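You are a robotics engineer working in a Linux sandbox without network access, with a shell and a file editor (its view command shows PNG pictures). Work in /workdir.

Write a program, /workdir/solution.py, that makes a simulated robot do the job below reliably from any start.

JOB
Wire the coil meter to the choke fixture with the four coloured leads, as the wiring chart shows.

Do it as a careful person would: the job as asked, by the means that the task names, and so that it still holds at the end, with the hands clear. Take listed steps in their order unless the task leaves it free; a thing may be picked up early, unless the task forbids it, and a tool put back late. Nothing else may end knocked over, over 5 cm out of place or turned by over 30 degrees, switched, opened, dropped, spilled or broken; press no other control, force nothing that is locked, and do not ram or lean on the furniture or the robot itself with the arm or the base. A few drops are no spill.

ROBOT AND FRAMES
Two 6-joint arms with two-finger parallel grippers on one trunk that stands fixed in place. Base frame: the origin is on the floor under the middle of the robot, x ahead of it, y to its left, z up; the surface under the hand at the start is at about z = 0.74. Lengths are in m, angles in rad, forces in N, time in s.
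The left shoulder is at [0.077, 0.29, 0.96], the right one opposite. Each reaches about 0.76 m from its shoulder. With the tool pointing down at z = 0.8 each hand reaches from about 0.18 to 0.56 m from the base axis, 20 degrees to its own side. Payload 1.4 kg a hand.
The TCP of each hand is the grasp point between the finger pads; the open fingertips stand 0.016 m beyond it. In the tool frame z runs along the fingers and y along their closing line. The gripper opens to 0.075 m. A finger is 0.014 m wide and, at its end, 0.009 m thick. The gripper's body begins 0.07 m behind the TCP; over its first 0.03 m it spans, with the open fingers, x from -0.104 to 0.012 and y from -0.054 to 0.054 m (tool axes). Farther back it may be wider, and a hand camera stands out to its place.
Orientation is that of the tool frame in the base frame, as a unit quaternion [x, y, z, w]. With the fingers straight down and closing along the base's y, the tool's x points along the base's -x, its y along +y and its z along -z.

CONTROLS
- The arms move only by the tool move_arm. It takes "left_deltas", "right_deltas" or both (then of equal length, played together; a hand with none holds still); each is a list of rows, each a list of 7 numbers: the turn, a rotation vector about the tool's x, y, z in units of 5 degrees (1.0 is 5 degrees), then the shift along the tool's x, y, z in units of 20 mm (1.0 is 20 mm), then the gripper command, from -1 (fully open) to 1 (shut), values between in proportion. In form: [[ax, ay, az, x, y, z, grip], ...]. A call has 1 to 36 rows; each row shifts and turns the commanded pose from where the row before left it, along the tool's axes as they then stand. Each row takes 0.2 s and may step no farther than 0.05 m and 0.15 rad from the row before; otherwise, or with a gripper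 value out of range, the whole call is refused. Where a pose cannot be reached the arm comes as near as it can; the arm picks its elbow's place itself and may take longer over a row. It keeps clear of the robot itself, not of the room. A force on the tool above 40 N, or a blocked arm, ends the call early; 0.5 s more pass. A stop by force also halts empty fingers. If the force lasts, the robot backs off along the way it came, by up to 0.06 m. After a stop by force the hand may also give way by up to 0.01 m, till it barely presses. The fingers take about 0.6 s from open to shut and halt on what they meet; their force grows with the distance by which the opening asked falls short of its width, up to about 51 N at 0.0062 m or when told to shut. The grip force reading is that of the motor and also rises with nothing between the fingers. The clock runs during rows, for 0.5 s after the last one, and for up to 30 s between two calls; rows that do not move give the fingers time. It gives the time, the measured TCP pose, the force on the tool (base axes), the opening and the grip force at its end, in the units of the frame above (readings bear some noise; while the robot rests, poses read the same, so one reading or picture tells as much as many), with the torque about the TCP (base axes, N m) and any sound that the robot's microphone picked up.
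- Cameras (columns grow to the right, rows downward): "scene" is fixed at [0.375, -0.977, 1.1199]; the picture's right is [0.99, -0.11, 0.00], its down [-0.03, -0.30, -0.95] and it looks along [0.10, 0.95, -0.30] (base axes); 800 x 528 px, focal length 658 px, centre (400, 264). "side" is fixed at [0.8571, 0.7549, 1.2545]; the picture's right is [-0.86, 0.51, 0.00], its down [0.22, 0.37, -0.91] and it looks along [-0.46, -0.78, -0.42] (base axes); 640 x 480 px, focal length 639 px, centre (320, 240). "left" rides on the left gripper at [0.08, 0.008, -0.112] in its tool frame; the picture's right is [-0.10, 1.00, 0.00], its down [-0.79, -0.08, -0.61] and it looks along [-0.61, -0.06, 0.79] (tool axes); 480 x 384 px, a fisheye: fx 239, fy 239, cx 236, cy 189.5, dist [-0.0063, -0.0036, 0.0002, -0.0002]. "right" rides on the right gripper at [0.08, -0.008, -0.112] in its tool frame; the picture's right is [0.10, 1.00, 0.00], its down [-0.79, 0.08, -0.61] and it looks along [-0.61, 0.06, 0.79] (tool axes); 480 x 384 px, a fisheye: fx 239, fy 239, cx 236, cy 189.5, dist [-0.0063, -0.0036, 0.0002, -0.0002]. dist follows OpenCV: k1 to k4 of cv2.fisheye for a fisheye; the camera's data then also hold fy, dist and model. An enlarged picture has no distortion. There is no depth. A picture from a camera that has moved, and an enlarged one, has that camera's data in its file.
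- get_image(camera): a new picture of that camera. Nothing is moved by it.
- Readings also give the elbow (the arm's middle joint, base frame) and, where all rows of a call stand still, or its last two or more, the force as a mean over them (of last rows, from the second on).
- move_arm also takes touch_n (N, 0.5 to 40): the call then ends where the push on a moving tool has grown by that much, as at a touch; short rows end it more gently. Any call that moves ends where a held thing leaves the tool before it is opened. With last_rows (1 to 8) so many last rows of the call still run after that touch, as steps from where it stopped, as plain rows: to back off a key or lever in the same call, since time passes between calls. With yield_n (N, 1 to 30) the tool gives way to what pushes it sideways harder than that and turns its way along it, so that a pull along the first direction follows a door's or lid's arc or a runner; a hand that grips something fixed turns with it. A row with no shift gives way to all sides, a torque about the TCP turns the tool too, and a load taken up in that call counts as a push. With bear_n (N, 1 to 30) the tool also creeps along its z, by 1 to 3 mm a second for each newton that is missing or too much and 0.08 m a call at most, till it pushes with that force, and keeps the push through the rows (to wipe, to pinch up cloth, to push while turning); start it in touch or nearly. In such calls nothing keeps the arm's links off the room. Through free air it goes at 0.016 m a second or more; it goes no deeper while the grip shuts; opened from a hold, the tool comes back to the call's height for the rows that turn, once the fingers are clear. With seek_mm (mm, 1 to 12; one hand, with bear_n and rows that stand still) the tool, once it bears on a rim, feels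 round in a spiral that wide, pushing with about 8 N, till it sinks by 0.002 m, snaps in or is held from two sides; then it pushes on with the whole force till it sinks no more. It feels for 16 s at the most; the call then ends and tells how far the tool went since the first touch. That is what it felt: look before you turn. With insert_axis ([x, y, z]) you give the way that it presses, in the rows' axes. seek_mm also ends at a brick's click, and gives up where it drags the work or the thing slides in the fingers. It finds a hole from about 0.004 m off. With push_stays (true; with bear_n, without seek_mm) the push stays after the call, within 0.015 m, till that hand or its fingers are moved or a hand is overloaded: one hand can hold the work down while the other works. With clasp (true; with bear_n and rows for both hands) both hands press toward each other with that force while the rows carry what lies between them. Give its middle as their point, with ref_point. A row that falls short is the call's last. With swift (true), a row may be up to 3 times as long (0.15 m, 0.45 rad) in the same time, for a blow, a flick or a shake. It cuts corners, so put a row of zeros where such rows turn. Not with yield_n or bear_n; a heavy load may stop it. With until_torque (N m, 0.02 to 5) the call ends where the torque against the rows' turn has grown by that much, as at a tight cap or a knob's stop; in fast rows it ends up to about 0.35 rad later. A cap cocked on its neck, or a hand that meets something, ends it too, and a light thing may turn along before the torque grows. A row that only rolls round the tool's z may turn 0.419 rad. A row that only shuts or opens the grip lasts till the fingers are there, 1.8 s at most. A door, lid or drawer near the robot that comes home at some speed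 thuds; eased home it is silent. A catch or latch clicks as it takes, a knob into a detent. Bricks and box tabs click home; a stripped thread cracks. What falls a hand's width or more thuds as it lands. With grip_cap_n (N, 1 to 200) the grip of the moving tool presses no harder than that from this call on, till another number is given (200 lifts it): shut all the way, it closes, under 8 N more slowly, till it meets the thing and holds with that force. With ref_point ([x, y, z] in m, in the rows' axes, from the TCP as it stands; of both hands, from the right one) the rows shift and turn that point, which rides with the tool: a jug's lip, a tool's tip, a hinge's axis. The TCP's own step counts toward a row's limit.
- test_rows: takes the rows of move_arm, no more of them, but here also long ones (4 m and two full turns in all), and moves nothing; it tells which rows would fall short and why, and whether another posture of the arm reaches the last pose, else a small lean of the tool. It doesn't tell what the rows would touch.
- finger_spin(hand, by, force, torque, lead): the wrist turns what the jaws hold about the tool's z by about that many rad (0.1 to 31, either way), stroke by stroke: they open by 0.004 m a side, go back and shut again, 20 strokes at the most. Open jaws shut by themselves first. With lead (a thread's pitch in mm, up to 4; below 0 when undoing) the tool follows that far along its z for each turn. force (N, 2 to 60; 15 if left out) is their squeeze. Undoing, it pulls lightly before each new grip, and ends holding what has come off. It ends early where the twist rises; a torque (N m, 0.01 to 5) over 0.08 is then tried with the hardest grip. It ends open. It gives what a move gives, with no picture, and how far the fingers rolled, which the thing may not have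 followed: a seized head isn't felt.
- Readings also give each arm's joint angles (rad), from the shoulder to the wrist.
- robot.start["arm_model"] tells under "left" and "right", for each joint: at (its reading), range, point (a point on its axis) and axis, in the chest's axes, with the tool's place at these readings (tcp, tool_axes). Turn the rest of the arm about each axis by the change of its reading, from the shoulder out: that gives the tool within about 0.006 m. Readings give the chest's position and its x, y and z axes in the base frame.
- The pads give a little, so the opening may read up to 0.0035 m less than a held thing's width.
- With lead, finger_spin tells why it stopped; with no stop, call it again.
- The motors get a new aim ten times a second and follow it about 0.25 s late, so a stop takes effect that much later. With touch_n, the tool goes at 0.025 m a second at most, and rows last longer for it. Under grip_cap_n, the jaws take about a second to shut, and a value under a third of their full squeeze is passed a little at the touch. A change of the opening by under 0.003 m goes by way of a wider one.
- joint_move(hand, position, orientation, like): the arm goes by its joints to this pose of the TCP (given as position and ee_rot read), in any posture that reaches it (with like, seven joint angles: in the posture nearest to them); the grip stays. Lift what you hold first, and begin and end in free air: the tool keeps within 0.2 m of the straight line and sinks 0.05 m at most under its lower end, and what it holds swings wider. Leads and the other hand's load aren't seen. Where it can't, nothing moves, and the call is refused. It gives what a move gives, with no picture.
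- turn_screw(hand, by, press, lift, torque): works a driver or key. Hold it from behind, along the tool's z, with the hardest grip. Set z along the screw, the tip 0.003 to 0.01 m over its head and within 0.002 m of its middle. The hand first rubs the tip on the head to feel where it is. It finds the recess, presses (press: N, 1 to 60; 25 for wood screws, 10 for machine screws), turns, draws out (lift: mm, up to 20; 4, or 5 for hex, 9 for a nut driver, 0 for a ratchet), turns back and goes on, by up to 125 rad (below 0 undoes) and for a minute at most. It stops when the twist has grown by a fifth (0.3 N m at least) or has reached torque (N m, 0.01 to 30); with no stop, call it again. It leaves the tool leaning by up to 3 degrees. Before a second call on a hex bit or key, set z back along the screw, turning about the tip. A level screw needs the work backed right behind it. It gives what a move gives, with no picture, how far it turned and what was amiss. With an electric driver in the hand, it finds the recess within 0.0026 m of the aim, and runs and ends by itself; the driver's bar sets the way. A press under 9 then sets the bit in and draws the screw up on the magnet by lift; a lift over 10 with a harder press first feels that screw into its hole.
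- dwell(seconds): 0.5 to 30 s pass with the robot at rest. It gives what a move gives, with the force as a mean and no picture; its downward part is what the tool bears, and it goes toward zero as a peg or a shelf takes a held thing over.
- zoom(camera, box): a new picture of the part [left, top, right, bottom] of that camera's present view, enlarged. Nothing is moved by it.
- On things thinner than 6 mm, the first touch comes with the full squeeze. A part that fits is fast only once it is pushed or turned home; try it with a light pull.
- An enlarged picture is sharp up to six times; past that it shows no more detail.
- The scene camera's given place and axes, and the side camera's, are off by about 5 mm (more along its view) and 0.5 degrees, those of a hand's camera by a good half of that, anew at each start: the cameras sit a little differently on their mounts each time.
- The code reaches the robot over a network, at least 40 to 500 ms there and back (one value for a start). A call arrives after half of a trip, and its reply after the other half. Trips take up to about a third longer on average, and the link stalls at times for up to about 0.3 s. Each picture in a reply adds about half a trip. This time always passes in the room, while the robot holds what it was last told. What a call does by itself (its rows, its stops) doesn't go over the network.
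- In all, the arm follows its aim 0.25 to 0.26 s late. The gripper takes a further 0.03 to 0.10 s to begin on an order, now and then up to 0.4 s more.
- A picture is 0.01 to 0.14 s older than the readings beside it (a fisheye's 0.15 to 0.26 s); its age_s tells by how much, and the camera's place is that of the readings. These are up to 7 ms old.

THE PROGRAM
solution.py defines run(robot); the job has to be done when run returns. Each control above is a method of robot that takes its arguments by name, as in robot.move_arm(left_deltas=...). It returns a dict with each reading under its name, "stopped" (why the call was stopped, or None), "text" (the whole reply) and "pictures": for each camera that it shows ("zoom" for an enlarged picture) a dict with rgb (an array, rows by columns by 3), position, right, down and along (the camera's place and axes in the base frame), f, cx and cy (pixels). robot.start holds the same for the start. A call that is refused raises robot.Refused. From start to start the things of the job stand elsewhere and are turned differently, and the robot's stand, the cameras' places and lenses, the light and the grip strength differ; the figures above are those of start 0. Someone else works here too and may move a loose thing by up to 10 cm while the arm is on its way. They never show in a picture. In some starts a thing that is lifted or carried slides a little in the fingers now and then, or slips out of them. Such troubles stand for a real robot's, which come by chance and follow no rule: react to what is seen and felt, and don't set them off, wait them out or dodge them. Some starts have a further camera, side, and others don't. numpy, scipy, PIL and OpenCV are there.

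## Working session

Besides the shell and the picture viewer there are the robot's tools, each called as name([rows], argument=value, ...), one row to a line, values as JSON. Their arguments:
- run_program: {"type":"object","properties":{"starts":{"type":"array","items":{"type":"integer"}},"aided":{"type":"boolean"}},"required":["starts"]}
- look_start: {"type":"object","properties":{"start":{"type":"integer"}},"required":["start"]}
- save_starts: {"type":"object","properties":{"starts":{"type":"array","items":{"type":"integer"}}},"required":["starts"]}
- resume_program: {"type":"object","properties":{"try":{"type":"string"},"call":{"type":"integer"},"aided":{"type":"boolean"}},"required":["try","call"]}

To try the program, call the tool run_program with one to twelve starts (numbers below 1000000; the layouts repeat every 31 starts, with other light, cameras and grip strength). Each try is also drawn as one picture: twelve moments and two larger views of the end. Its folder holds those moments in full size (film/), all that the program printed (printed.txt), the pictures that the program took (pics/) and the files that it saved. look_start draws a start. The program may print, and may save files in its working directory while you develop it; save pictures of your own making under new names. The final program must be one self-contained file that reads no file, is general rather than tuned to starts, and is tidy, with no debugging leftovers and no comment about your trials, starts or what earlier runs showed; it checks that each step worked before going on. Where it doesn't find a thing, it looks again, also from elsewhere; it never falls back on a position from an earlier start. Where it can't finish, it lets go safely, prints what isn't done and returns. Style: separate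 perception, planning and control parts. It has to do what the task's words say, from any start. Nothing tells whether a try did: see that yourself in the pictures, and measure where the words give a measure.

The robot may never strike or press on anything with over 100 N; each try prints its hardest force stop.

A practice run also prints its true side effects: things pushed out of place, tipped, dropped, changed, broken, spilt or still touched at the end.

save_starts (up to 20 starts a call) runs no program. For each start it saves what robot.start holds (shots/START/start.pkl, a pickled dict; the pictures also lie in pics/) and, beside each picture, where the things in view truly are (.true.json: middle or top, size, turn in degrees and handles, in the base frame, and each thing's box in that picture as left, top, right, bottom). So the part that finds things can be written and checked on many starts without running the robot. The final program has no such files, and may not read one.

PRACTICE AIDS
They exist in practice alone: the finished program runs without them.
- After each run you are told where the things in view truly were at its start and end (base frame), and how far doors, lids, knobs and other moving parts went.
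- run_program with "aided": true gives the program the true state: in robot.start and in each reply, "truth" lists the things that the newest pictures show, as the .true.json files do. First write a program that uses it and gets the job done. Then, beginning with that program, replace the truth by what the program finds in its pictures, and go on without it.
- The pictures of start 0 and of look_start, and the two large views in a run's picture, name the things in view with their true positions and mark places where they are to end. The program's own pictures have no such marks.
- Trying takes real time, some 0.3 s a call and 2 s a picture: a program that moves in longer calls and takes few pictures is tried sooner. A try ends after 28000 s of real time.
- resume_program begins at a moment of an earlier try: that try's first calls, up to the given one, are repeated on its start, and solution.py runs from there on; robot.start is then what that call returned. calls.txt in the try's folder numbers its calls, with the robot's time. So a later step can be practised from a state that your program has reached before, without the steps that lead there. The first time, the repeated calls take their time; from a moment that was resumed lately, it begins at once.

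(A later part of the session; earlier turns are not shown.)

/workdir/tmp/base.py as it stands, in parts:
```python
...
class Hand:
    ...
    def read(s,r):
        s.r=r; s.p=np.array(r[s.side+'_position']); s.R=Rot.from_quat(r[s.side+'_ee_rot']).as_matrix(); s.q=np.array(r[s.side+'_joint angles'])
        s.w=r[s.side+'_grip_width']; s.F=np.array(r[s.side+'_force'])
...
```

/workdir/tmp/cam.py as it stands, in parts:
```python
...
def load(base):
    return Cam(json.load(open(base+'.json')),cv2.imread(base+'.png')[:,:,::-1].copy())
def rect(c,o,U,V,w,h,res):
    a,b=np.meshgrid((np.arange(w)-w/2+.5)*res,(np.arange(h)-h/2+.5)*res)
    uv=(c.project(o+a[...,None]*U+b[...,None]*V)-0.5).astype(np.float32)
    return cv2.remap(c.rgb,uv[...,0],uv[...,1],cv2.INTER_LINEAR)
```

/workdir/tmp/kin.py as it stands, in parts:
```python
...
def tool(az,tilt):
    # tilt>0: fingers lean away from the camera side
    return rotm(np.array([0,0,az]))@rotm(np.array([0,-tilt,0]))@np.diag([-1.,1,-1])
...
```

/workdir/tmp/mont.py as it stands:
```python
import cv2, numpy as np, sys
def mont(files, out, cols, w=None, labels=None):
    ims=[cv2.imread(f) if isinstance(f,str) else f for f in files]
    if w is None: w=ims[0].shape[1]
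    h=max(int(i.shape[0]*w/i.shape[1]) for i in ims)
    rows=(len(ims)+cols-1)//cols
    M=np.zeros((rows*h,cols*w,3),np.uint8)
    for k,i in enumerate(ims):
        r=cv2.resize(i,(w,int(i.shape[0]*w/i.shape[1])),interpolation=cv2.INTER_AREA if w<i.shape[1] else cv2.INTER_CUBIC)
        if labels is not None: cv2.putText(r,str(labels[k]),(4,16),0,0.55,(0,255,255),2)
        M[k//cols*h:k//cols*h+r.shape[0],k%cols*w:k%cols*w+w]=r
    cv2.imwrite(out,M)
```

View /workdir/tmp/a.png

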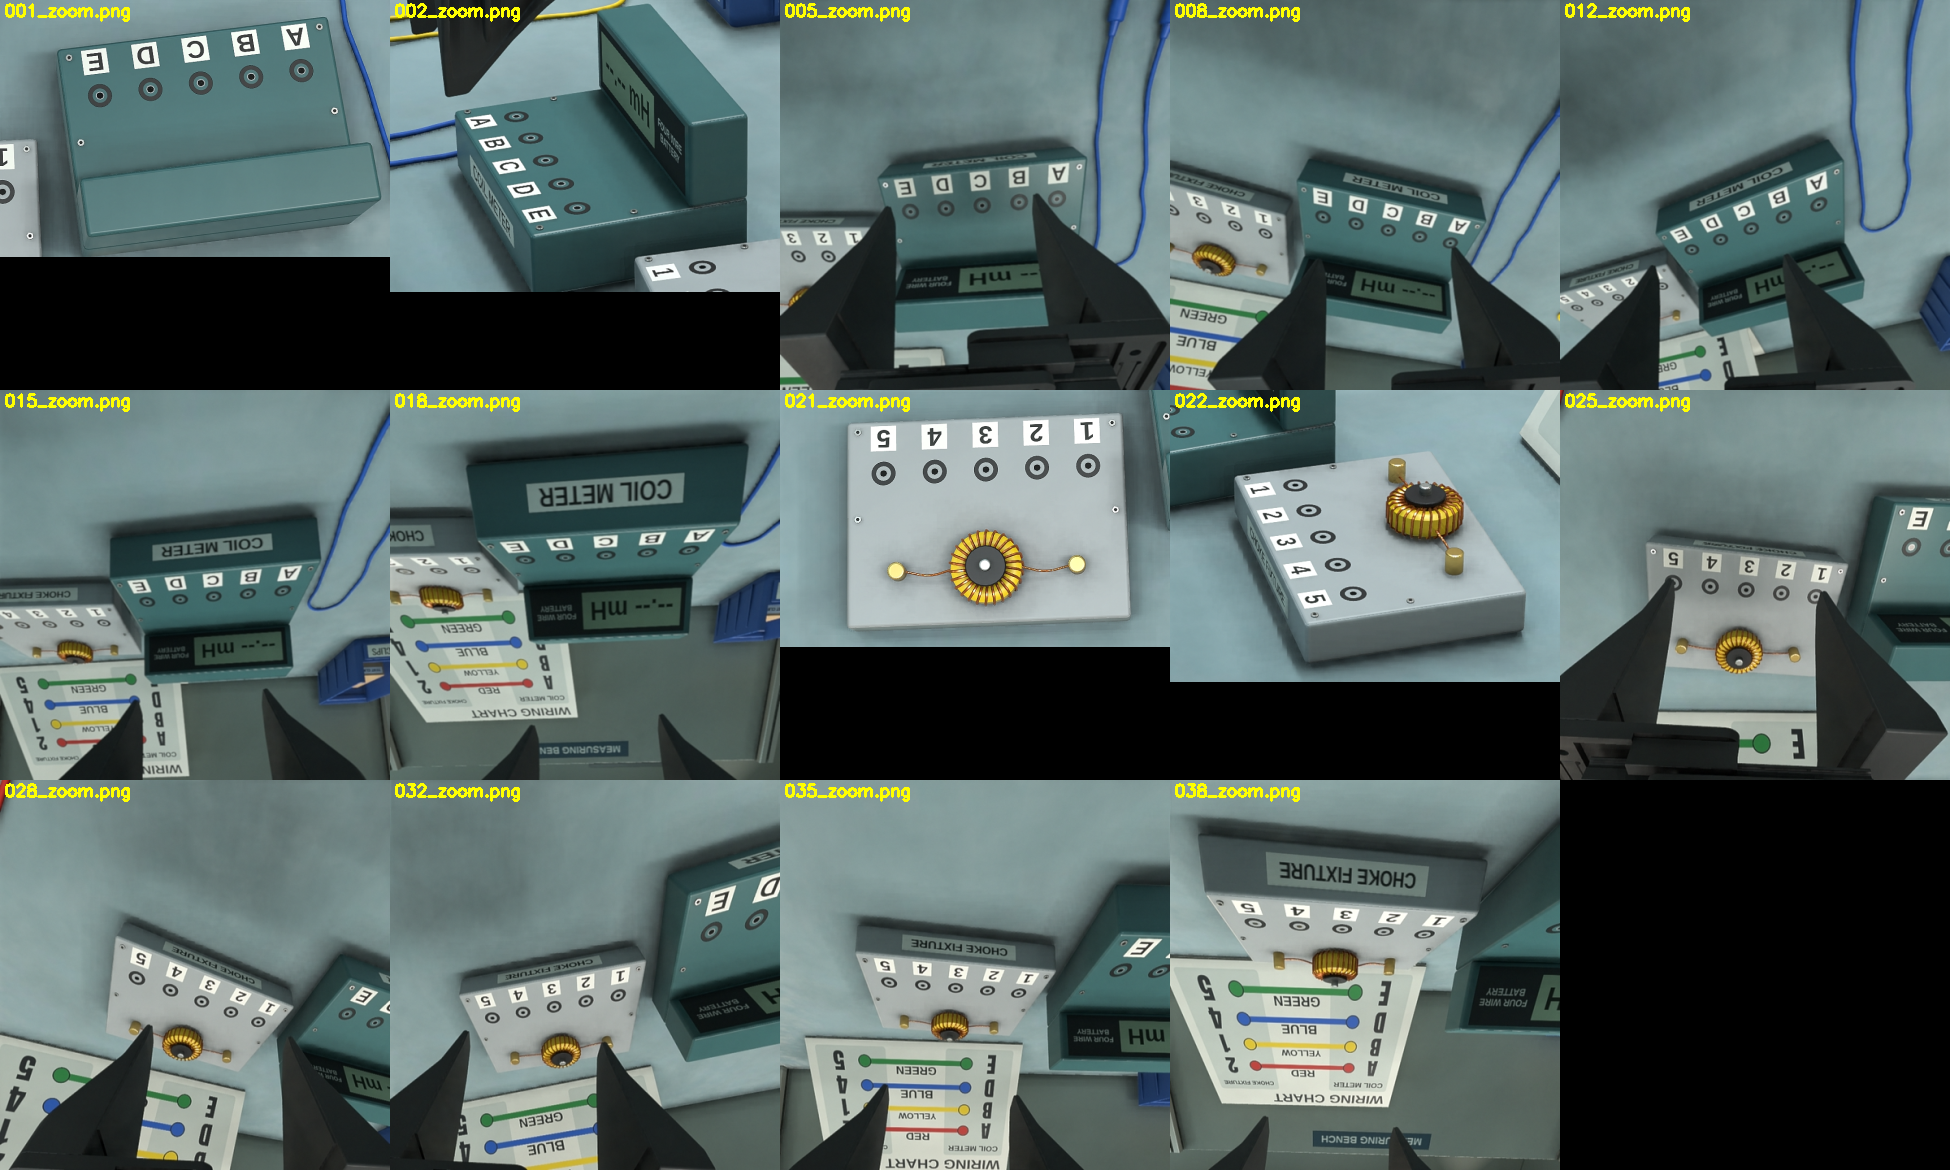

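```bash
cd /workdir; python3 - <<'E'
import sys; sys.path.insert(0,'/workdir/tmp')
from cam import *
np.set_printoptions(precision=4,suppress=True,linewidth=200)
def blobs(c,z,o,yaw,res=0.0002):
    y=np.radians(yaw); U=np.array([np.cos(y),np.sin(y),0]); V=np.array([np.sin(y),-np.cos(y),0])
    im=rect(c,np.array([*o,z]),U,V,1100,850,res); return im
out=[]
for f,z,o,yaw in (('021',0.77,(0.488,-0.158),-95),('001',0.785,(0.437,0.065),-90)):
    c=load(f'/workdir/runs/005_start10/pics/{f}_zoom'); im=blobs(c,z,o,yaw); g=cv2.cvtColor(im,cv2.COLOR_RGB2GRAY)
    out.append(im)
    bg=np.median(g[450:500,300:800]); wh=np.percentile(g[650:780,150:950],95)
    n,l,st,ce=cv2.connectedComponentsWithStats((g>(bg+wh)/2).astype(np.uint8))
    print(c.p, bg, wh)
    for s in st[1:]:
        if 70<s[2]<120 and 70<s[3]<120: print('label',(s[0]+s[2]/2)*.2,(s[1]+s[3]/2)*.2,s[2]*.2,s[3]*.2)
    n,l,st,ce=cv2.connectedComponentsWithStats((g<(bg+70)/2).astype(np.uint8))
    for s,k in zip(st[1:],ce[1:]):
        if 15<s[2]<120 and abs(s[2]-s[3])<6 and s[1]<660: print('ring',(k*.2).round(2),s[2]*.2,s[3]*.2,'area',s[4]*.04)
    p=np.abs(np.diff(g[440:470].mean(0))); print('side edges',[(i+1)*.2 for i in (np.argmax(p[:150]),950+np.argmax(p[950:]))])
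    p=np.abs(np.diff(g[:,440:470].mean(1))); print('front/back',[(i+1)*.2 for i in (np.argmax(p[:120]),720+np.argmax(p[720:]))])
cv2.imwrite('/workdir/tmp/a.png',cv2.resize(np.hstack(out),None,fx=.7,fy=.7)[:,:,::-1])
E
```

```text
[ 0.65   -0.0857  1.8897] 189.0 255.0
label 29.8 145.6 18.400000000000002 18.400000000000002
label 66.0 145.6 18.400000000000002 18.400000000000002
label 102.10000000000001 145.6 18.2 18.400000000000002
label 138.3 145.6 18.2 18.400000000000002
label 174.4 145.6 18.0 18.400000000000002
ring [ 29.69 120.34] 17.2 17.0 area 140.36
ring [ 65.87 120.36] 17.0 17.0 area 140.4
ring [102.03 120.35] 17.0 17.0 area 140.52
ring [138.18 120.38] 17.0 17.0 area 140.44
ring [174.31 120.36] 17.0 17.0 area 140.4
ring [ 29.69 120.4 ] 4.6000000000000005 4.6000000000000005 area 16.72
ring [ 65.88 120.41] 4.6000000000000005 4.6000000000000005 area 16.92
ring [102.05 120.41] 4.6000000000000005 4.6000000000000005 area 16.96
ring [138.21 120.41] 4.800000000000001 4.6000000000000005 area 17.0
ring [174.35 120.41] 4.800000000000001 4.6000000000000005 area 16.84
side edges [np.float64(4.2), np.float64(199.8)]
front/back [np.float64(13.4), np.float64(157.8)]
[ 0.65   -0.0857  1.8897] 113.0 253.0
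label 28.6 144.9 18.400000000000002 18.2
label 64.8 144.8 18.400000000000002 18.400000000000002
label 100.9 144.9 18.2 18.2
label 137.1 144.8 18.2 18.400000000000002
label 173.3 144.70000000000002 18.2 18.2
ring [ 64.68 119.62] 17.400000000000002 17.400000000000002 area 145.64000000000001
ring [100.86 119.57] 17.2 17.400000000000002 area 145.96
ring [137.02 119.56] 17.400000000000002 17.2 area 146.24
ring [173.17 119.53] 17.2 17.400000000000002 area 147.0
ring [ 28.51 119.64] 17.2 17.2 area 145.36
ring [ 28.44 119.69] 4.6000000000000005 4.6000000000000005 area 15.44
ring [ 64.63 119.67] 4.6000000000000005 4.6000000000000005 area 15.56
ring [100.78 119.65] 4.6000000000000005 4.4 area 15.32
ring [136.98 119.6 ] 4.800000000000001 4.4 area 15.68
ring [173.11 119.56] 4.6000000000000005 4.6000000000000005 area 15.68
side edges [np.float64(3.2), np.float64(199.4)]
front/back [np.float64(23.0), np.float64(157.0)]
```

View /workdir/tmp/a.png

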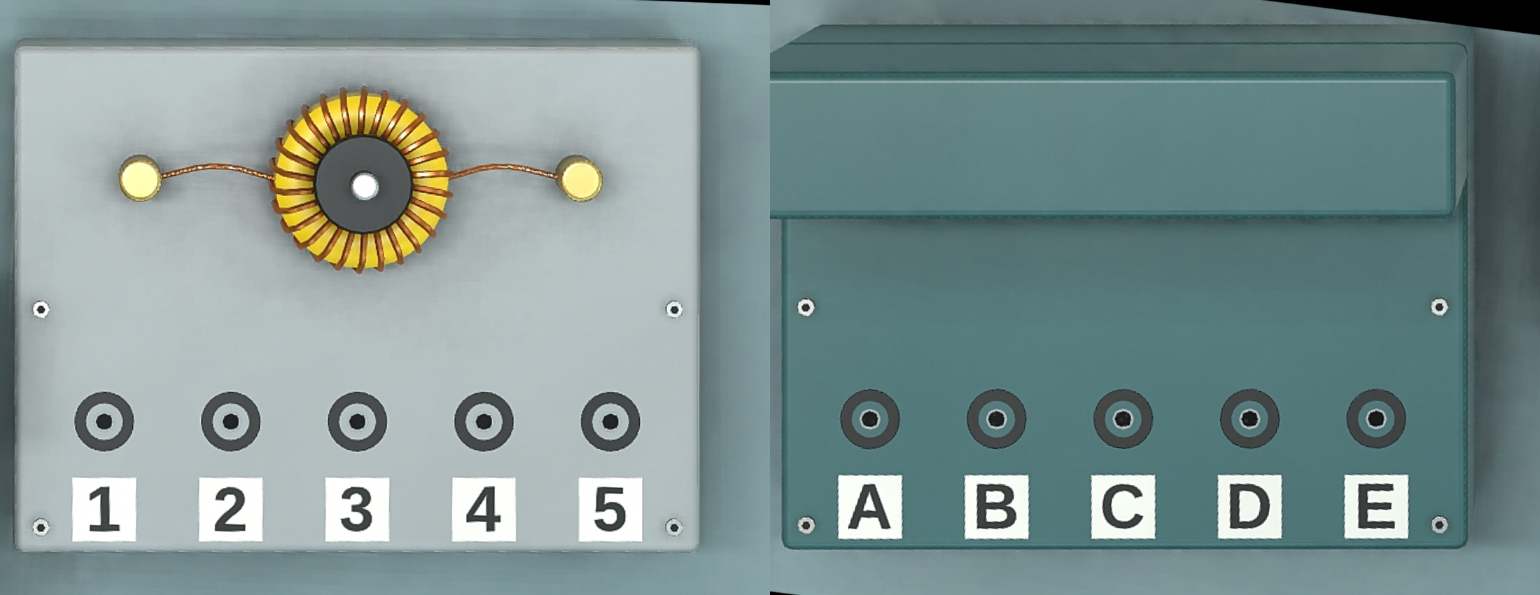

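```bash
mkdir -p /workdir/src; cd /workdir/src; cat > p00_head.py <<'E'
"""Wire the coil meter to the choke fixture with four leads, as the wiring chart shows."""
from collections import namedtuple

import cv2
import numpy as np
from scipy.spatial.transform import Rotation

cv2.setNumThreads(1)

# ======================================================================
# Geometry
# ======================================================================

UP = np.array([0.0, 0.0, 1.0])


def unit(v):
    return v / (np.linalg.norm(v, axis=-1, keepdims=True) + 1e-12)


def rotation(vector):
    """Rotation matrix of a rotation vector."""
    return cv2.Rodrigues(np.asarray(vector, float))[0]


def rotation_vector(matrix):
    return Rotation.from_matrix(matrix).as_rotvec()


def turn_onto(a, b):
    """The smallest rotation that takes the direction a to the direction b."""
    axis = np.cross(a, b)
    return rotation(unit(axis) * np.arctan2(np.linalg.norm(axis), np.dot(a, b)))


def angle_between(a, b):
    return float(np.arccos(np.clip(np.dot(unit(a), unit(b)), -1.0, 1.0)))


def heading(v):
    return float(np.arctan2(v[1], v[0]))


def bearing(angle):
    """The level unit vector with this heading."""
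    return np.array([np.cos(angle), np.sin(angle), 0.0])


def wrap(angle):
    return (angle + np.pi) % (2 * np.pi) - np.pi


class Pose:
    """A rigid placement: position p and axes R (as columns)."""

    def __init__(self, p, R=None):
        self.p = np.array(p, float)
        self.R = np.eye(3) if R is None else np.array(R, float)

    def __matmul__(self, other):
        return Pose(self.apply(other.p), self.R @ other.R)

    def apply(self, points):
        return np.asarray(points) @ self.R.T + self.p

    def local(self, points):
        return (np.asarray(points) - self.p) @ self.R

    def inverse(self):
        return Pose(-self.p @ self.R, self.R.T)

    def shifted(self, shift):
        return Pose(self.p + shift, self.R)

    def turned(self, turn, about):
        return Pose(about + turn @ (self.p - about), turn @ self.R)

    def towards(self, other, share):
        turn = rotation(share * rotation_vector(other.R @ self.R.T))
        return Pose(self.p + share * (other.p - self.p), turn @ self.R)

    def gap(self, other):
        """Distance and angle to another pose."""
        return (float(np.linalg.norm(other.p - self.p)),
                float(np.linalg.norm(rotation_vector(other.R @ self.R.T))))


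E
cat > p10_view.py <<'E'
# ======================================================================
# Perception: pictures
# ======================================================================

class View:
    """A picture with its camera model; the camera's axes are right, down, along."""

    def __init__(self, data):
        u, _, vt = np.linalg.svd(np.array([data["right"], data["down"], data["along"]], float).T)
        self.pose = Pose(data["position"], u @ vt)
        self.f = float(data["f"])
        self.focal = np.array([self.f, data.get("fy", self.f)], float)
        self.centre = np.array([data["cx"], data["cy"]], float) - 0.5
        self.fisheye = np.array(data["dist"], float) if data.get("model") == "fisheye" else None
        self.rgb = np.asarray(data["rgb"], np.float32)
        self.green = np.ascontiguousarray(self.rgb[..., 1])
        self.size = np.array(self.rgb.shape[1::-1])

    def _stretch(self, angle):
        k, a = self.fisheye, angle * angle
        return 1 + a * (k[0] + a * (k[1] + a * (k[2] + a * k[3])))

    def project(self, points):
        q = self.pose.local(points)
        if self.fisheye is None:
            plane = q[..., :2] / np.maximum(q[..., 2:], 1e-4)
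        else:
            radius = np.linalg.norm(q[..., :2], axis=-1, keepdims=True) + 1e-12
            angle = np.minimum(np.arctan2(radius, q[..., 2:]), 1.8)
            plane = q[..., :2] / radius * angle * self._stretch(angle)
        return plane * self.focal + self.centre

    def rays(self, pixels):
        plane = (np.asarray(pixels, float) - self.centre) / self.focal
        if self.fisheye is None:
            q = np.concatenate([plane, np.ones_like(plane[..., :1])], -1)
        else:
            radius = np.linalg.norm(plane, axis=-1, keepdims=True) + 1e-12
            angle = radius
            for _ in range(4):
                angle = radius / self._stretch(angle)
            q = np.concatenate([plane / radius * np.sin(angle), np.cos(angle)], -1)
        return unit(q) @ self.pose.R.T

    def on_level(self, pixels, height):
        rays = self.rays(pixels)
        return self.pose.p + rays * (height - self.pose.p[2]) / np.minimum(rays[..., 2:], -0.02)

    def shows(self, pixels, margin=2):
        return np.all((pixels >= margin) & (pixels <= self.size - 1 - margin), axis=-1)

    def scale_at(self, point):
        """Pixels per metre at a point."""
        q = self.pose.local(point)
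        return self.f / (np.linalg.norm(q) if self.fisheye is not None else max(q[2], 1e-3))


def sample(image, pixels):
    """Values of an image at a two-dimensional array of pixel positions."""
    pixels = np.asarray(pixels, np.float32)
    return cv2.remap(image, pixels[..., 0], pixels[..., 1], cv2.INTER_LINEAR,
                     borderMode=cv2.BORDER_REPLICATE)


def find_edges(image, pixels, normals, reach):
    """The clearest rise in value along each normal: its offset and its height."""
    offsets = np.arange(-reach - 2, reach + 2.01, 0.5)
    profile = sample(image, pixels[:, None] + offsets[None, :, None] * normals[:, None])
    rise = cv2.GaussianBlur(profile[:, 2:] - profile[:, :-2], (7, 1), 1.3)
    offsets = offsets[1:-1]
    favour = np.exp(-0.5 * (offsets / (reach + 1.0)) ** 2)
    best = np.argmax((rise * favour)[:, 2:-2], axis=1) + 2
    rows = np.arange(len(best))
    for _ in range(2):
        best = np.clip(best + np.argmax([rise[rows, best + k] for k in (-1, 0, 1)], axis=0) - 1,
                       1, len(offsets) - 2)
    before, peak, after = (rise[rows, best + k] for k in (-1, 0, 1))
    fine = np.clip(0.5 * (after - before) / np.maximum(2 * peak - before - after, 1e-6), -1, 1)
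    is_peak = (peak >= before) & (peak >= after)
    return offsets[best] + 0.5 * fine, np.where(is_peak, np.maximum(peak, 0), 0)


def fit_outline(view, image, outline, guess, spread, reaches, least_rise):
    """Move a modelled thing until its outline lies on the picture's edges.

    outline(pose) gives points, their tangents, the directions in which the image's value
    rises, and weights. spread holds the doubt in the guess: three shifts, three turns,
    along the thing's own axes. Returns the pose and which of the points met an edge.
    """
    pose, met = guess, None
    for reach in reaches:
        points, tangents, rising, weights = outline(pose)
        pixels = view.project(points)
        along = unit(view.project(points + 1e-4 * tangents) - pixels)
        normals = along[:, ::-1] * [1, -1]
        side = np.sum((view.project(points + 1e-4 * rising) - pixels) * normals, axis=1)
        normals *= np.where(side < 0, -1, 1)[:, None]
        offsets, rise = find_edges(image, pixels, normals, reach)
        trust = weights * view.shows(pixels) * np.clip(rise / least_rise - 0.5, 0, 1)

        arms = points - pose.p
        moves = [np.tile(axis, (len(points), 1)) for axis in pose.R.T]
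        moves += [np.cross(axis, arms) for axis in pose.R.T]
        slopes = np.stack([np.sum((view.project(points + 1e-5 * m) - pixels) * normals, axis=1)
                           for m in moves], axis=1) / 1e-5
        drift = np.r_[(pose.p - guess.p) @ pose.R, rotation_vector(pose.R @ guess.R.T) @ pose.R]
        stiffness = 1 / np.asarray(spread) ** 2
        step, left = np.zeros(6), offsets
        for tolerance in reach * np.array([1.0, 0.6, 0.4, 0.3]) + 0.15:
            w = trust / (1 + (left / tolerance) ** 2) ** 2 / max(tolerance, 0.7) ** 2
            step = np.linalg.solve((slopes.T * w) @ slopes + np.diag(stiffness),
                                   slopes.T @ (w * offsets) - stiffness * drift)
            left = offsets - slopes @ step
        pose = pose @ Pose(step[:3], rotation(step[3:]))
        met = (trust > 0.3 * weights) & (weights > 0) & (np.abs(left) < 1.2)
    return pose, met


E
cat > /workdir/tmp/t1.py <<'E'
import sys,pickle; 
exec(open('/workdir/src/p00_head.py').read()+open('/workdir/src/p10_view.py').read())
np.set_printoptions(precision=4,suppress=True,linewidth=200)
def panel_edges():
    P=[];T=[];N=[]
    for i in range(5):
        y=(2-i)*0.036
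        for a in np.arange(4)*np.pi/2:
            n=bearing(a); t=np.cross(UP,n)
            for s in np.linspace(-0.0065,0.0065,6):
                P.append(np.array([-0.025,y,0])+0.009*n+s*t);T.append(t);N.append(-n)
        for r,sg,k in ((0.0085,1,24),(0.00525,-1,12)):
            for a in np.arange(k)*2*np.pi/k:
                n=bearing(a); P.append(np.array([0,y,0])+r*n);T.append(np.cross(UP,n));N.append(sg*n)
    return np.array(P),np.array(T),np.array(N)
P,T,N=panel_edges()
def outline(pose): return pose.apply(P),T@pose.R.T,N@pose.R.T,np.ones(len(P))
def coarse(v,pose):
    px=v.project(pose.apply(P)); q=v.project(pose.apply(P+1e-4*T)); al=unit(q-px); n=al[:,::-1]*[1,-1]
    n*=np.sign(np.sum((v.project(pose.apply(P+1e-4*N))-px)*n,1))[:,None]
    g=cv2.GaussianBlur(v.green,(0,0),1.5); gx=cv2.Sobel(g,cv2.CV_32F,1,0)/8; gy=cv2.Sobel(g,cv2.CV_32F,0,1)/8
    m=np.hypot(gx,gy)+3; gx/=m; gy/=m
    best=(-1,)
    c=px.mean(0)
    for a in np.radians(np.arange(-6,7,1.5)):
      for sc in (0.92,0.96,1,1.04,1.08):
        M=np.array([[np.cos(a),-np.sin(a)],[np.sin(a),np.cos(a)]])*sc
        pp=(px-c)@M.T+c; lo=np.floor(pp.min(0)).astype(int); sz=np.ceil(pp.max(0)).astype(int)-lo+1
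        tx=np.zeros(sz[::-1],np.float32); ty=tx.copy(); ii=np.round(pp-lo).astype(int)
        np.add.at(tx,(ii[:,1],ii[:,0]),n[:,0]); np.add.at(ty,(ii[:,1],ii[:,0]),n[:,1])
        pad=200; s=cv2.matchTemplate(np.pad(gx,pad),tx,cv2.TM_CCORR)+cv2.matchTemplate(np.pad(gy,pad),ty,cv2.TM_CCORR)
        r=45; w=s[lo[1]+pad-r:lo[1]+pad+r,lo[0]+pad-r:lo[0]+pad+r]
        if w.size==0: continue
        k=np.unravel_index(w.argmax(),w.shape)
        if w[k]>best[0]: best=(w[k],pp+[k[1]-r,k[0]-r],a,sc)
    rays=v.rays(best[1]); old=unit(pose.apply(P)-v.pose.p)
    Rr=Rotation.align_vectors(rays,old)[0].as_matrix()
    ps=pose.turned(Rr,v.pose.p); return Pose(v.pose.p+(ps.p-v.pose.p)/best[3],ps.R),best[0]/len(P)
if __name__=='__main__':
  for st in (10,2,27):
    L=pickle.load(open(f'/workdir/runs/005_start{st}/log.pkl','rb'))
    for k,(tag,side,p,R,q,w,r) in enumerate(L):
        if 'zoom' not in r['pictures']: continue
        if tag=='fixed': tag='coil meter' if k<4 else 'choke fixture'
        v=View(r['pictures']['zoom']); m=[t for t in r['truth'] if t['name']==tag]
        if not m: continue
        m=m[0]; az=np.radians(m['yaw']+90)
        c=np.array(m['centre'])-0.035*bearing(az); c[2]=0.785 if tag=='coil meter' else 0.770
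        true=Pose(c,rotation(az*UP)); g,sc=coarse(v,true)
        ps,met=fit_outline(v,v.green,outline,g,[.02]*3+[.1]*3,[4,4,3,2,2,1.5,1.5],4)
        s=f'{st} {tag[:3]} {side} sc {sc:.2f} met {met.mean():.2f} rot {np.degrees(rotation_vector(true.R@ps.R.T)).round(1)} dpanel {((true.p-ps.p)*1000).round(1)}'
        if p is not None:
            E=true@ps.inverse(); s+=f' dTCP {((E.apply(p)-p)*1000).round(1)} rot_tool {np.degrees(rotation_vector(E.R)@R).round(1)} q {q[[0,1,3,4,5,6]].round(2)}'
        print(s)
        if st==10 and k in (11,23):
            a,b=np.meshgrid((np.arange(1100)-549.5)*.0002,(np.arange(350)-49.5)*.0002)
            im=sample(v.rgb,v.project(ps.apply(np.stack([a*0-0.0375,-a,-b],-1)))); cv2.imwrite(f'/workdir/tmp/f{k}.png',im[:,:,::-1])
E
python3 /workdir/tmp/t1.py; cd /workdir/tmp; python3 -c "
from mont import *
mont(['f11.png','f23.png'],'a.png',1)"
```

```text
10 coi scene sc 0.85 met 1.00 rot [-0.2 -0.3 -0. ] dpanel [-1.3 -8.4 -4.3]
10 coi side sc 0.86 met 1.00 rot [-0.1 -0.1  0.2] dpanel [-5.8  1.7 -5.7]
10 coi left sc 0.73 met 1.00 rot [-1.3 -4.3 -0.6] dpanel [  8.1 -11.4  -1.3] dTCP [-2.6 -7.6 -4.3] rot_tool [ 1.2 -4.3  0.9] q [0.56 0.77 1.02 1.53 1.46 0.55]
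10 coi left sc 0.73 met 0.99 rot [-1.6 -4.  -0.2] dpanel [  3.7 -12.9   7.8] dTCP [-6.  -8.6  2.3] rot_tool [ 2.7 -3.3 -0.1] q [0.68 0.25 1.77 0.96 1.7  0.96]
10 coi left sc 0.70 met 1.00 rot [-1.8 -3.9 -0.1] dpanel [  4.  -13.3   6.3] dTCP [-5.5 -8.9  1.2] rot_tool [ 0.6 -4.3 -0.3] q [0.75 0.33 1.66 0.98 1.72 0.44]
10 coi left sc 0.73 met 1.00 rot [-2.2 -3.1 -0. ] dpanel [ -3.4 -15.3  11. ] dTCP [-11.7  -9.5   5.5] rot_tool [ 1.6 -3.2 -1.4] q [ 0.96 -0.04  2.16  0.53  2.15  0.8 ]
10 coi left sc 0.72 met 1.00 rot [-2.7 -2.4  0.1] dpanel [-10.  -12.6  10.9] dTCP [-15.6  -6.5   6.1] rot_tool [ 0.9 -2.4 -2.5] q [ 1.2  -0.08  2.54 -0.07  2.62  0.76]
10 cho scene sc 0.88 met 1.00 rot [-0.1  0.1  0. ] dpanel [-1.1 -8.2 -5.2]
10 cho side sc 0.88 met 1.00 rot [-0.1 -0.   0.2] dpanel [-5.3  0.4 -5.5]
10 cho right sc 0.76 met 0.93 rot [ 1.2 -3.7 -1. ] dpanel [ 4.8  8.3 -5.1] dTCP [-4.7  6.1 -8.6] rot_tool [-1.6 -3.7  0.7] q [0.3  0.76 1.06 1.52 1.49 0.34]
10 cho right sc 0.75 met 1.00 rot [ 2.  -3.1 -1. ] dpanel [ 0.9  8.1 -1.2] dTCP [-6.7  4.8 -6. ] rot_tool [-0.9 -3.4  1.4] q [0.46 0.26 1.76 0.94 1.66 0.2 ]
10 cho right sc 0.83 met 1.00 rot [ 1.6 -3.3 -0.6] dpanel [ 2.5 10.1  0.6] dTCP [-5.9  7.1 -4.7] rot_tool [-2.5 -2.7  1. ] q [0.36 0.21 1.84 0.9  1.65 0.69]
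10 cho right sc 0.77 met 1.00 rot [ 2.5 -2.8 -0.4] dpanel [-0.  11.6  2.4] dTCP [-7.6  5.7 -3. ] rot_tool [-1.7 -2.7  2. ] q [ 0.6  -0.2   2.33  0.39  1.98  0.52]
10 cho right sc 0.68 met 1.00 rot [ 2.8 -2.4  0.2] dpanel [-3.1 10.   4.9] dTCP [-9.2  2.5 -0.6] rot_tool [-1.1 -2.3  2.7] q [ 0.86 -0.29  2.88 -0.53  2.41  0.39]
2 coi scene sc 0.83 met 1.00 rot [-0.5 -0.2 -0.2] dpanel [  5.5   0.7 -13.1]
2 coi side sc 0.82 met 1.00 rot [ 0.  -0.3  0.1] dpanel [-0.2 -4.7 -3.9]
2 coi left sc 0.69 met 0.85 rot [-1.4 -0.2 -5.5] dpanel [ 1.  -4.2 -3.7] dTCP [ 0.5 -0.4 -3.7] rot_tool [-0.1 -0.2  5.7] q [0.31 0.79 1.09 1.52 1.49 0.3 ]
2 coi left sc 0.74 met 1.00 rot [ 0.8  0.  -5.4] dpanel [-3.2 -1.8 -3.7] dTCP [-2.4  1.2 -3.6] rot_tool [0.  0.1 5.5] q [0.35 0.23 1.85 0.92 1.61 0.64]
2 coi left sc 0.75 met 1.00 rot [ 1.   0.1 -5.3] dpanel [-0.  -0.3 -3.3] dTCP [ 0.   1.7 -3.2] rot_tool [-0.1  0.2  5.4] q [0.44 0.28 1.8  0.92 1.63 0.15]
2 coi left sc 0.78 met 1.00 rot [ 3.7  0.2 -4.3] dpanel [-2.   4.7 -5. ] dTCP [-1.2  1.9 -4.4] rot_tool [-0.1  0.2  5.7] q [ 0.56 -0.2   2.37  0.38  1.91  0.46]
2 coi left sc 0.51 met 1.00 rot [ 5.5  0.1 -2.1] dpanel [ 0.5  9.6 -5.6] dTCP [ 1.   2.3 -4.7] rot_tool [0.  0.1 5.9] q [ 0.83 -0.34  2.91 -0.48  2.33  0.38]
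2 cho scene sc 0.86 met 1.00 rot [-0.5 -0.2 -0.6] dpanel [  4.   -1.  -11.4]
2 cho side sc 0.82 met 1.00 rot [ 0.1 -0.2 -0.2] dpanel [ 0.3 -2.5 -4.5]
2 cho right sc 0.82 met 1.00 rot [ 0.  -2.2 -1.1] dpanel [ 4.7  3.6 -8.2] dTCP [-0.3  3.4 -8.1] rot_tool [-0.4 -2.2  1. ] q [0.52 0.83 1.03 1.52 1.43 0.52]
2 cho right sc 0.82 met 1.00 rot [ 0.5 -1.6 -1.4] dpanel [ 2.7  3.7 -4.8] dTCP [-0.8  3.6 -5.7] rot_tool [ 0.2 -1.6  1.5] q [0.71 0.39 1.66 0.99 1.66 0.42]
2 cho right sc 0.78 met 1.00 rot [ 0.3 -1.6 -1.1] dpanel [ 2.5  3.3 -3.5] dTCP [-1.2  3.3 -4.5] rot_tool [-0.6 -1.5  1.1] q [0.63 0.31 1.78 0.94 1.66 0.93]
2 cho right sc 0.83 met 1.00 rot [ 0.9 -1.3 -1.1] dpanel [ 1.1  4.7 -1.6] dTCP [-2.1  3.6 -2.9] rot_tool [-0.  -1.3  1.4] q [0.91 0.   2.17 0.53 2.08 0.81]
2 cho right sc 0.81 met 1.00 rot [ 1.2 -1.2 -0.7] dpanel [-0.1  5.  -0.6] dTCP [-2.7  3.3 -2. ] rot_tool [ 0.1 -1.2  1.4] q [ 1.15 -0.07  2.52  0.02  2.52  0.81]
27 coi scene sc 0.84 met 1.00 rot [ 0.5 -0.6 -0. ] dpanel [-2.7  4.8 -2.2]
27 coi side sc 0.84 met 1.00 rot [ 0.4 -0.2 -0.3] dpanel [-2.9 -2.6 -8.2]
27 coi left sc 0.75 met 0.94 rot [ 0.6 -0.5 -0. ] dpanel [ 0.2  0.7 -1.9] dTCP [-1.4 -1.  -2.5] rot_tool [-0.6 -0.5 -0.1] q [0.31 0.6  1.19 1.52 1.52 0.3 ]
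27 coi left sc 0.79 met 1.00 rot [ 0.5 -0.4  0.3] dpanel [-2.3  3.2 -2.4] dTCP [-3.4  1.1 -3. ] rot_tool [-0.4 -0.5 -0.2] q [0.36 0.05 1.88 0.98 1.65 0.65]
27 coi left sc 0.79 met 1.00 rot [ 0.5 -0.4  0.4] dpanel [-2.5  4.  -1.8] dTCP [-3.7  2.  -2.5] rot_tool [-0.6 -0.2 -0.2] q [0.47 0.1  1.83 0.98 1.68 0.16]
27 coi left sc 0.76 met 1.00 rot [ 0.4 -0.4  0.3] dpanel [-2.5  3.7 -3.3] dTCP [-3.8  1.7 -4.2] rot_tool [-0.5 -0.4  0.1] q [ 0.61 -0.38  2.36  0.5   1.97  0.46]
27 coi left sc 0.68 met 1.00 rot [ 0.5 -0.6  0.3] dpanel [-0.7  4.4 -3.5] dTCP [-2.3  2.2 -4.9] rot_tool [-0.4 -0.6  0.4] q [ 0.92 -0.62  2.92 -0.28  2.44  0.35]
27 cho scene sc 0.87 met 1.00 rot [ 0.6 -0.3  0.1] dpanel [-1.8  5.  -4.6]
27 cho side sc 0.83 met 1.00 rot [ 0.4 -0.2 -0.1] dpanel [ -3.3  -2.3 -10.6]
27 cho right sc 0.74 met 0.88 rot [-0.2 -2.2  1.5] dpanel [ 2.8  3.7 -0.2] dTCP [-3.9  1.9 -3.6] rot_tool [ 0.5 -2.2 -1.5] q [0.57 0.74 1.03 1.52 1.48 0.52]
27 cho right sc 0.79 met 1.00 rot [-0.8 -1.6  1.1] dpanel [-0.6  0.6  0.9] dTCP [-5.4  0.5 -2.7] rot_tool [ 1.  -1.4 -1.2] q [0.76 0.3  1.66 0.99 1.74 0.42]
27 cho right sc 0.77 met 1.00 rot [-0.8 -1.6  1.4] dpanel [-2.6  4.   1.2] dTCP [-7.2  3.2 -2.3] rot_tool [-0.  -1.7 -1.6] q [0.68 0.22 1.77 0.94 1.73 0.92]
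27 cho right sc 0.70 met 1.00 rot [-1.2 -1.6  0.7] dpanel [-4.1  0.1  0.6] dTCP [-8.7  1.7 -3.5] rot_tool [ 0.4 -1.5 -1.4] q [ 0.97 -0.08  2.18  0.5   2.17  0.78]
27 cho right sc 0.60 met 1.00 rot [-1.4 -1.6  0.2] dpanel [-4.8 -2.9 -0.4] dTCP [-8.9  0.2 -5. ] rot_tool [ 0.3 -1.5 -1.5] q [ 1.21 -0.12  2.62 -0.22  2.63  0.65][ WARN:0@9.148] global loadsave.cpp:1063 imwrite_ Unsupported depth image for selected encoder is fallbacked to CV_8U.
```

View /workdir/tmp/a.png

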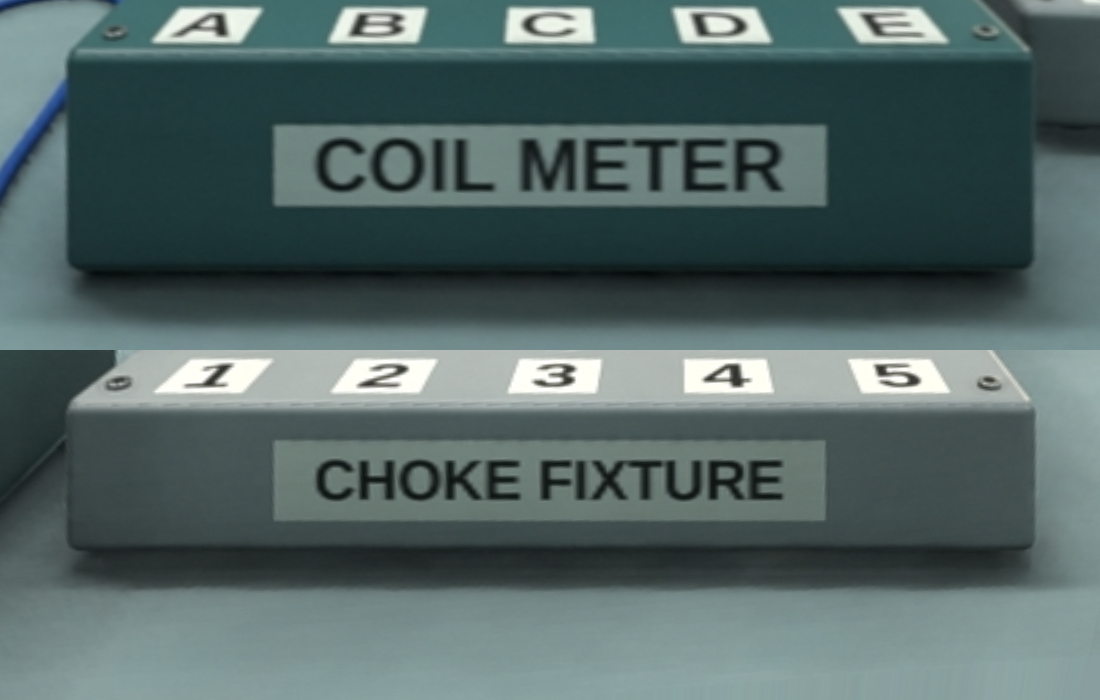

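```bash
cd /workdir; cat > tmp/t2.py <<'E'
import sys,pickle,json
exec(open('/workdir/src/p00_head.py').read()+open('/workdir/src/p10_view.py').read())
np.set_printoptions(precision=3,suppress=True,linewidth=200)
S={c:[] for c in ('red','yellow','blue','green','table','meter','fixture','finger')}
tiles=[]
for st in range(31):
    d=pickle.load(open(f'shots/{st}/start.pkl','rb'))
    for side in ('left','right'):
        v=View(d['pictures'][side]); tool=Pose(d[side+'_position'],Rotation.from_quat(d[side+'_ee_rot']).as_matrix())
        hsv=cv2.cvtColor(v.rgb/255,cv2.COLOR_RGB2HSV)
        T=json.load(open(f'shots/{st}/pics/000_{side}.true.json'))['things']
        for t in T:
            if t['name'].endswith('plug') and (t['centre'][1]>0)==(side=='left'):
                b=t['box']; sub=hsv[max(b[1],0):b[3],max(b[0],0):b[2]].reshape(-1,3)
                if len(sub)<50: continue
                k=np.argsort(-sub[:,1]*sub[:,2])[:12]; m=np.median(sub[k],0); m[0]=(np.median((sub[k,0]+30)%360)-30)
                if m[1]>0.45: S[t['name'].split()[0]].append(m)
        S['table'].append(np.median(hsv[100:130,150:330].reshape(-1,3),0))
        if st<10 and side=='left':
            a,b=np.meshgrid(np.linspace(-0.06,0.06,600),np.linspace(0.025,-0.035,300))
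            tiles.append(sample(v.rgb,v.project(tool.apply(np.stack([a*0+0.006,a,b],-1)))))
        if st<8: print(st,side,tool.local(v.pose.p),v.f,v.centre,(tool.R.T@v.pose.R)[:,2],(tool.R.T@v.pose.R)[:,0], v.rgb.shape)
for c,a in S.items():
    if a: print(c,len(a),np.percentile(a,[2,50,98],axis=0).T.tolist().__repr__()[:0],np.percentile(a,[2,50,98],axis=0).T.ravel())
sys.path.insert(0,'tmp'); from mont import mont
for t in tiles:
    for y in (-0.0375,0.0375): cv2.drawMarker(t,(int(300+y/0.0002),int((0.025-0.016)/0.0002)),(255,0,0),0,12)
mont([t[:,:,::-1].astype(np.uint8) for t in tiles[:9]],'tmp/a.png',3)
sz={}
for st in range(31):
    d=pickle.load(open(f'shots/{st}/start.pkl','rb'))
    for side in ('left','right'):
        v=View(d['pictures'][side]); tool=Pose(d[side+'_position'],Rotation.from_quat(d[side+'_ee_rot']).as_matrix())
        sz.setdefault(side,[]).append([*tool.local(v.pose.p),v.f,*v.size,d['chest position'][2]])
for s in sz: print(s,np.min(sz[s],0),np.max(sz[s],0))
E
python3 tmp/t2.py
```

```text
0 left [ 0.079  0.008 -0.111] 239.0 [235.5 189. ] [-0.61  -0.059  0.79 ] [-0.097  0.995 -0.001] (384, 480, 3)
0 right [ 0.08  -0.008 -0.112] 239.0 [235.5 189. ] [-0.61  0.06  0.79] [ 0.096  0.995 -0.001] (384, 480, 3)
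1 left [ 0.079  0.008 -0.111] 239.0 [235.5 189. ] [-0.609 -0.059  0.791] [-0.098  0.995 -0.001] (384, 480, 3)
1 right [ 0.08  -0.007 -0.112] 239.0 [235.5 189. ] [-0.609  0.058  0.791] [0.096 0.995 0.001] (384, 480, 3)
2 left [ 0.081  0.008 -0.111] 239.0 [235.5 189. ] [-0.609 -0.058  0.791] [-0.097  0.995 -0.002] (384, 480, 3)
2 right [ 0.08  -0.008 -0.112] 239.0 [235.5 189. ] [-0.608  0.06   0.791] [ 0.097  0.995 -0.001] (384, 480, 3)
3 left [ 0.078  0.007 -0.11 ] 239.0 [235.5 189. ] [-0.609 -0.059  0.791] [-0.098  0.995 -0.001] (384, 480, 3)
3 right [ 0.08  -0.008 -0.112] 239.0 [235.5 189. ] [-0.61  0.06  0.79] [ 0.097  0.995 -0.   ] (384, 480, 3)
4 left [ 0.079  0.009 -0.111] 239.0 [235.5 189. ] [-0.608 -0.061  0.792] [-0.097  0.995  0.002] (384, 480, 3)
4 right [ 0.08  -0.007 -0.112] 239.0 [235.5 189. ] [-0.608  0.059  0.792] [0.097 0.995 0.001] (384, 480, 3)
5 left [ 0.08   0.009 -0.111] 239.0 [235.5 189. ] [-0.609 -0.06   0.791] [-0.099  0.995 -0.001] (384, 480, 3)
5 right [ 0.08  -0.008 -0.112] 239.0 [235.5 189. ] [-0.61   0.059  0.79 ] [ 0.097  0.995 -0.   ] (384, 480, 3)
6 left [ 0.08   0.006 -0.111] 239.0 [235.5 189. ] [-0.609 -0.059  0.791] [-0.097  0.995 -0.001] (384, 480, 3)
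6 right [ 0.08  -0.008 -0.112] 239.0 [235.5 189. ] [-0.608  0.061  0.792] [ 0.098  0.995 -0.002] (384, 480, 3)
7 left [ 0.081  0.009 -0.111] 239.0 [235.5 189. ] [-0.608 -0.059  0.791] [-0.098  0.995 -0.001] (384, 480, 3)
7 right [ 0.08  -0.008 -0.111] 239.0 [235.5 189. ] [-0.609  0.061  0.791] [ 0.097  0.995 -0.002] (384, 480, 3)Traceback (most recent call last):
  File "/workdir/tmp/t2.py", line 14, in <module>
    b=t['box']; sub=hsv[max(b[1],0):b[3],max(b[0],0):b[2]].reshape(-1,3)
      ~^^^^^^^
KeyError: 'box'
```

View /workdir/tmp/a.png

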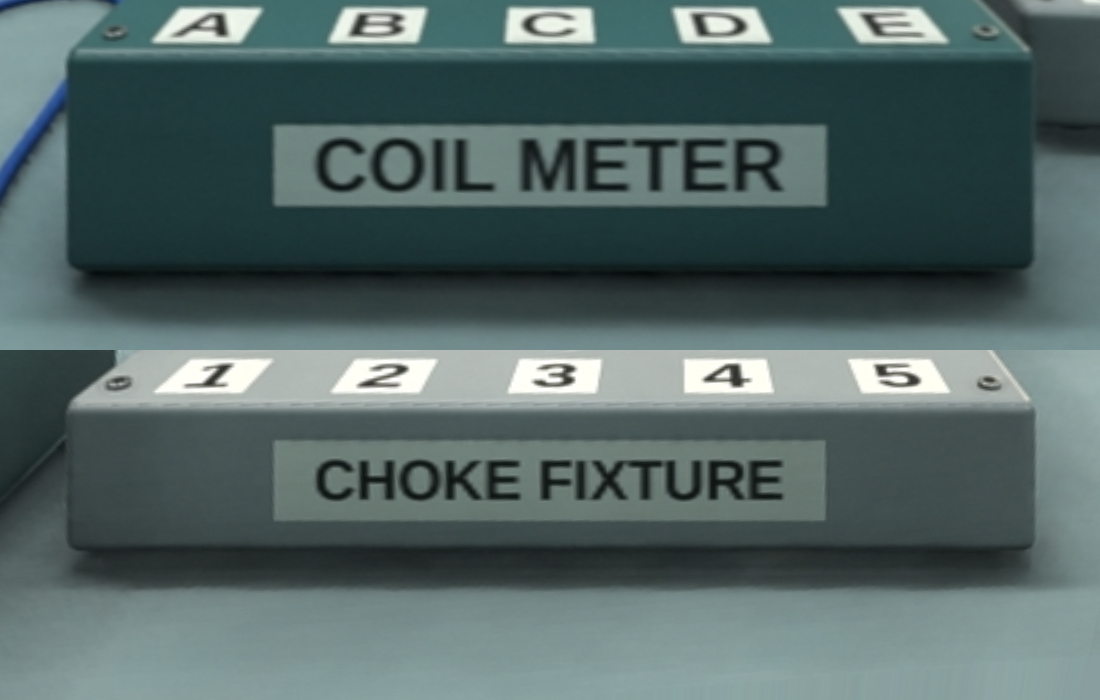

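```bash
cd /workdir; sed -i "s/if t\['name'\].endswith('plug') and/if 'box' in t and t['name'].endswith('plug') and/; s/if st<8: print/if st<0: print/" tmp/t2.py; python3 tmp/t2.py
```

```text
red 62  [0.519 2.945 4.168 0.55  0.621 0.679 0.561 0.782 0.97 ]
yellow 62  [50.258 53.67  58.569  0.571  0.671  0.76   0.742  0.92   1.   ]
blue 60  [218.081 219.648 220.539   0.555   0.643   0.703   0.632   0.76    0.939]
green 51  [128.8   135.287 143.014   0.453   0.508   0.556   0.506   0.61    0.727]
table 62  [163.556 185.219 196.058   0.122   0.183   0.273   0.47    0.629   0.821]
left [  0.078   0.006  -0.111 239.    480.    384.      0.96 ] [  0.081   0.009  -0.11  239.    480.    384.      0.96 ]
right [  0.079  -0.008  -0.112 239.    480.    384.      0.96 ] [  0.08   -0.007  -0.111 239.    480.    384.      0.96 ]
```

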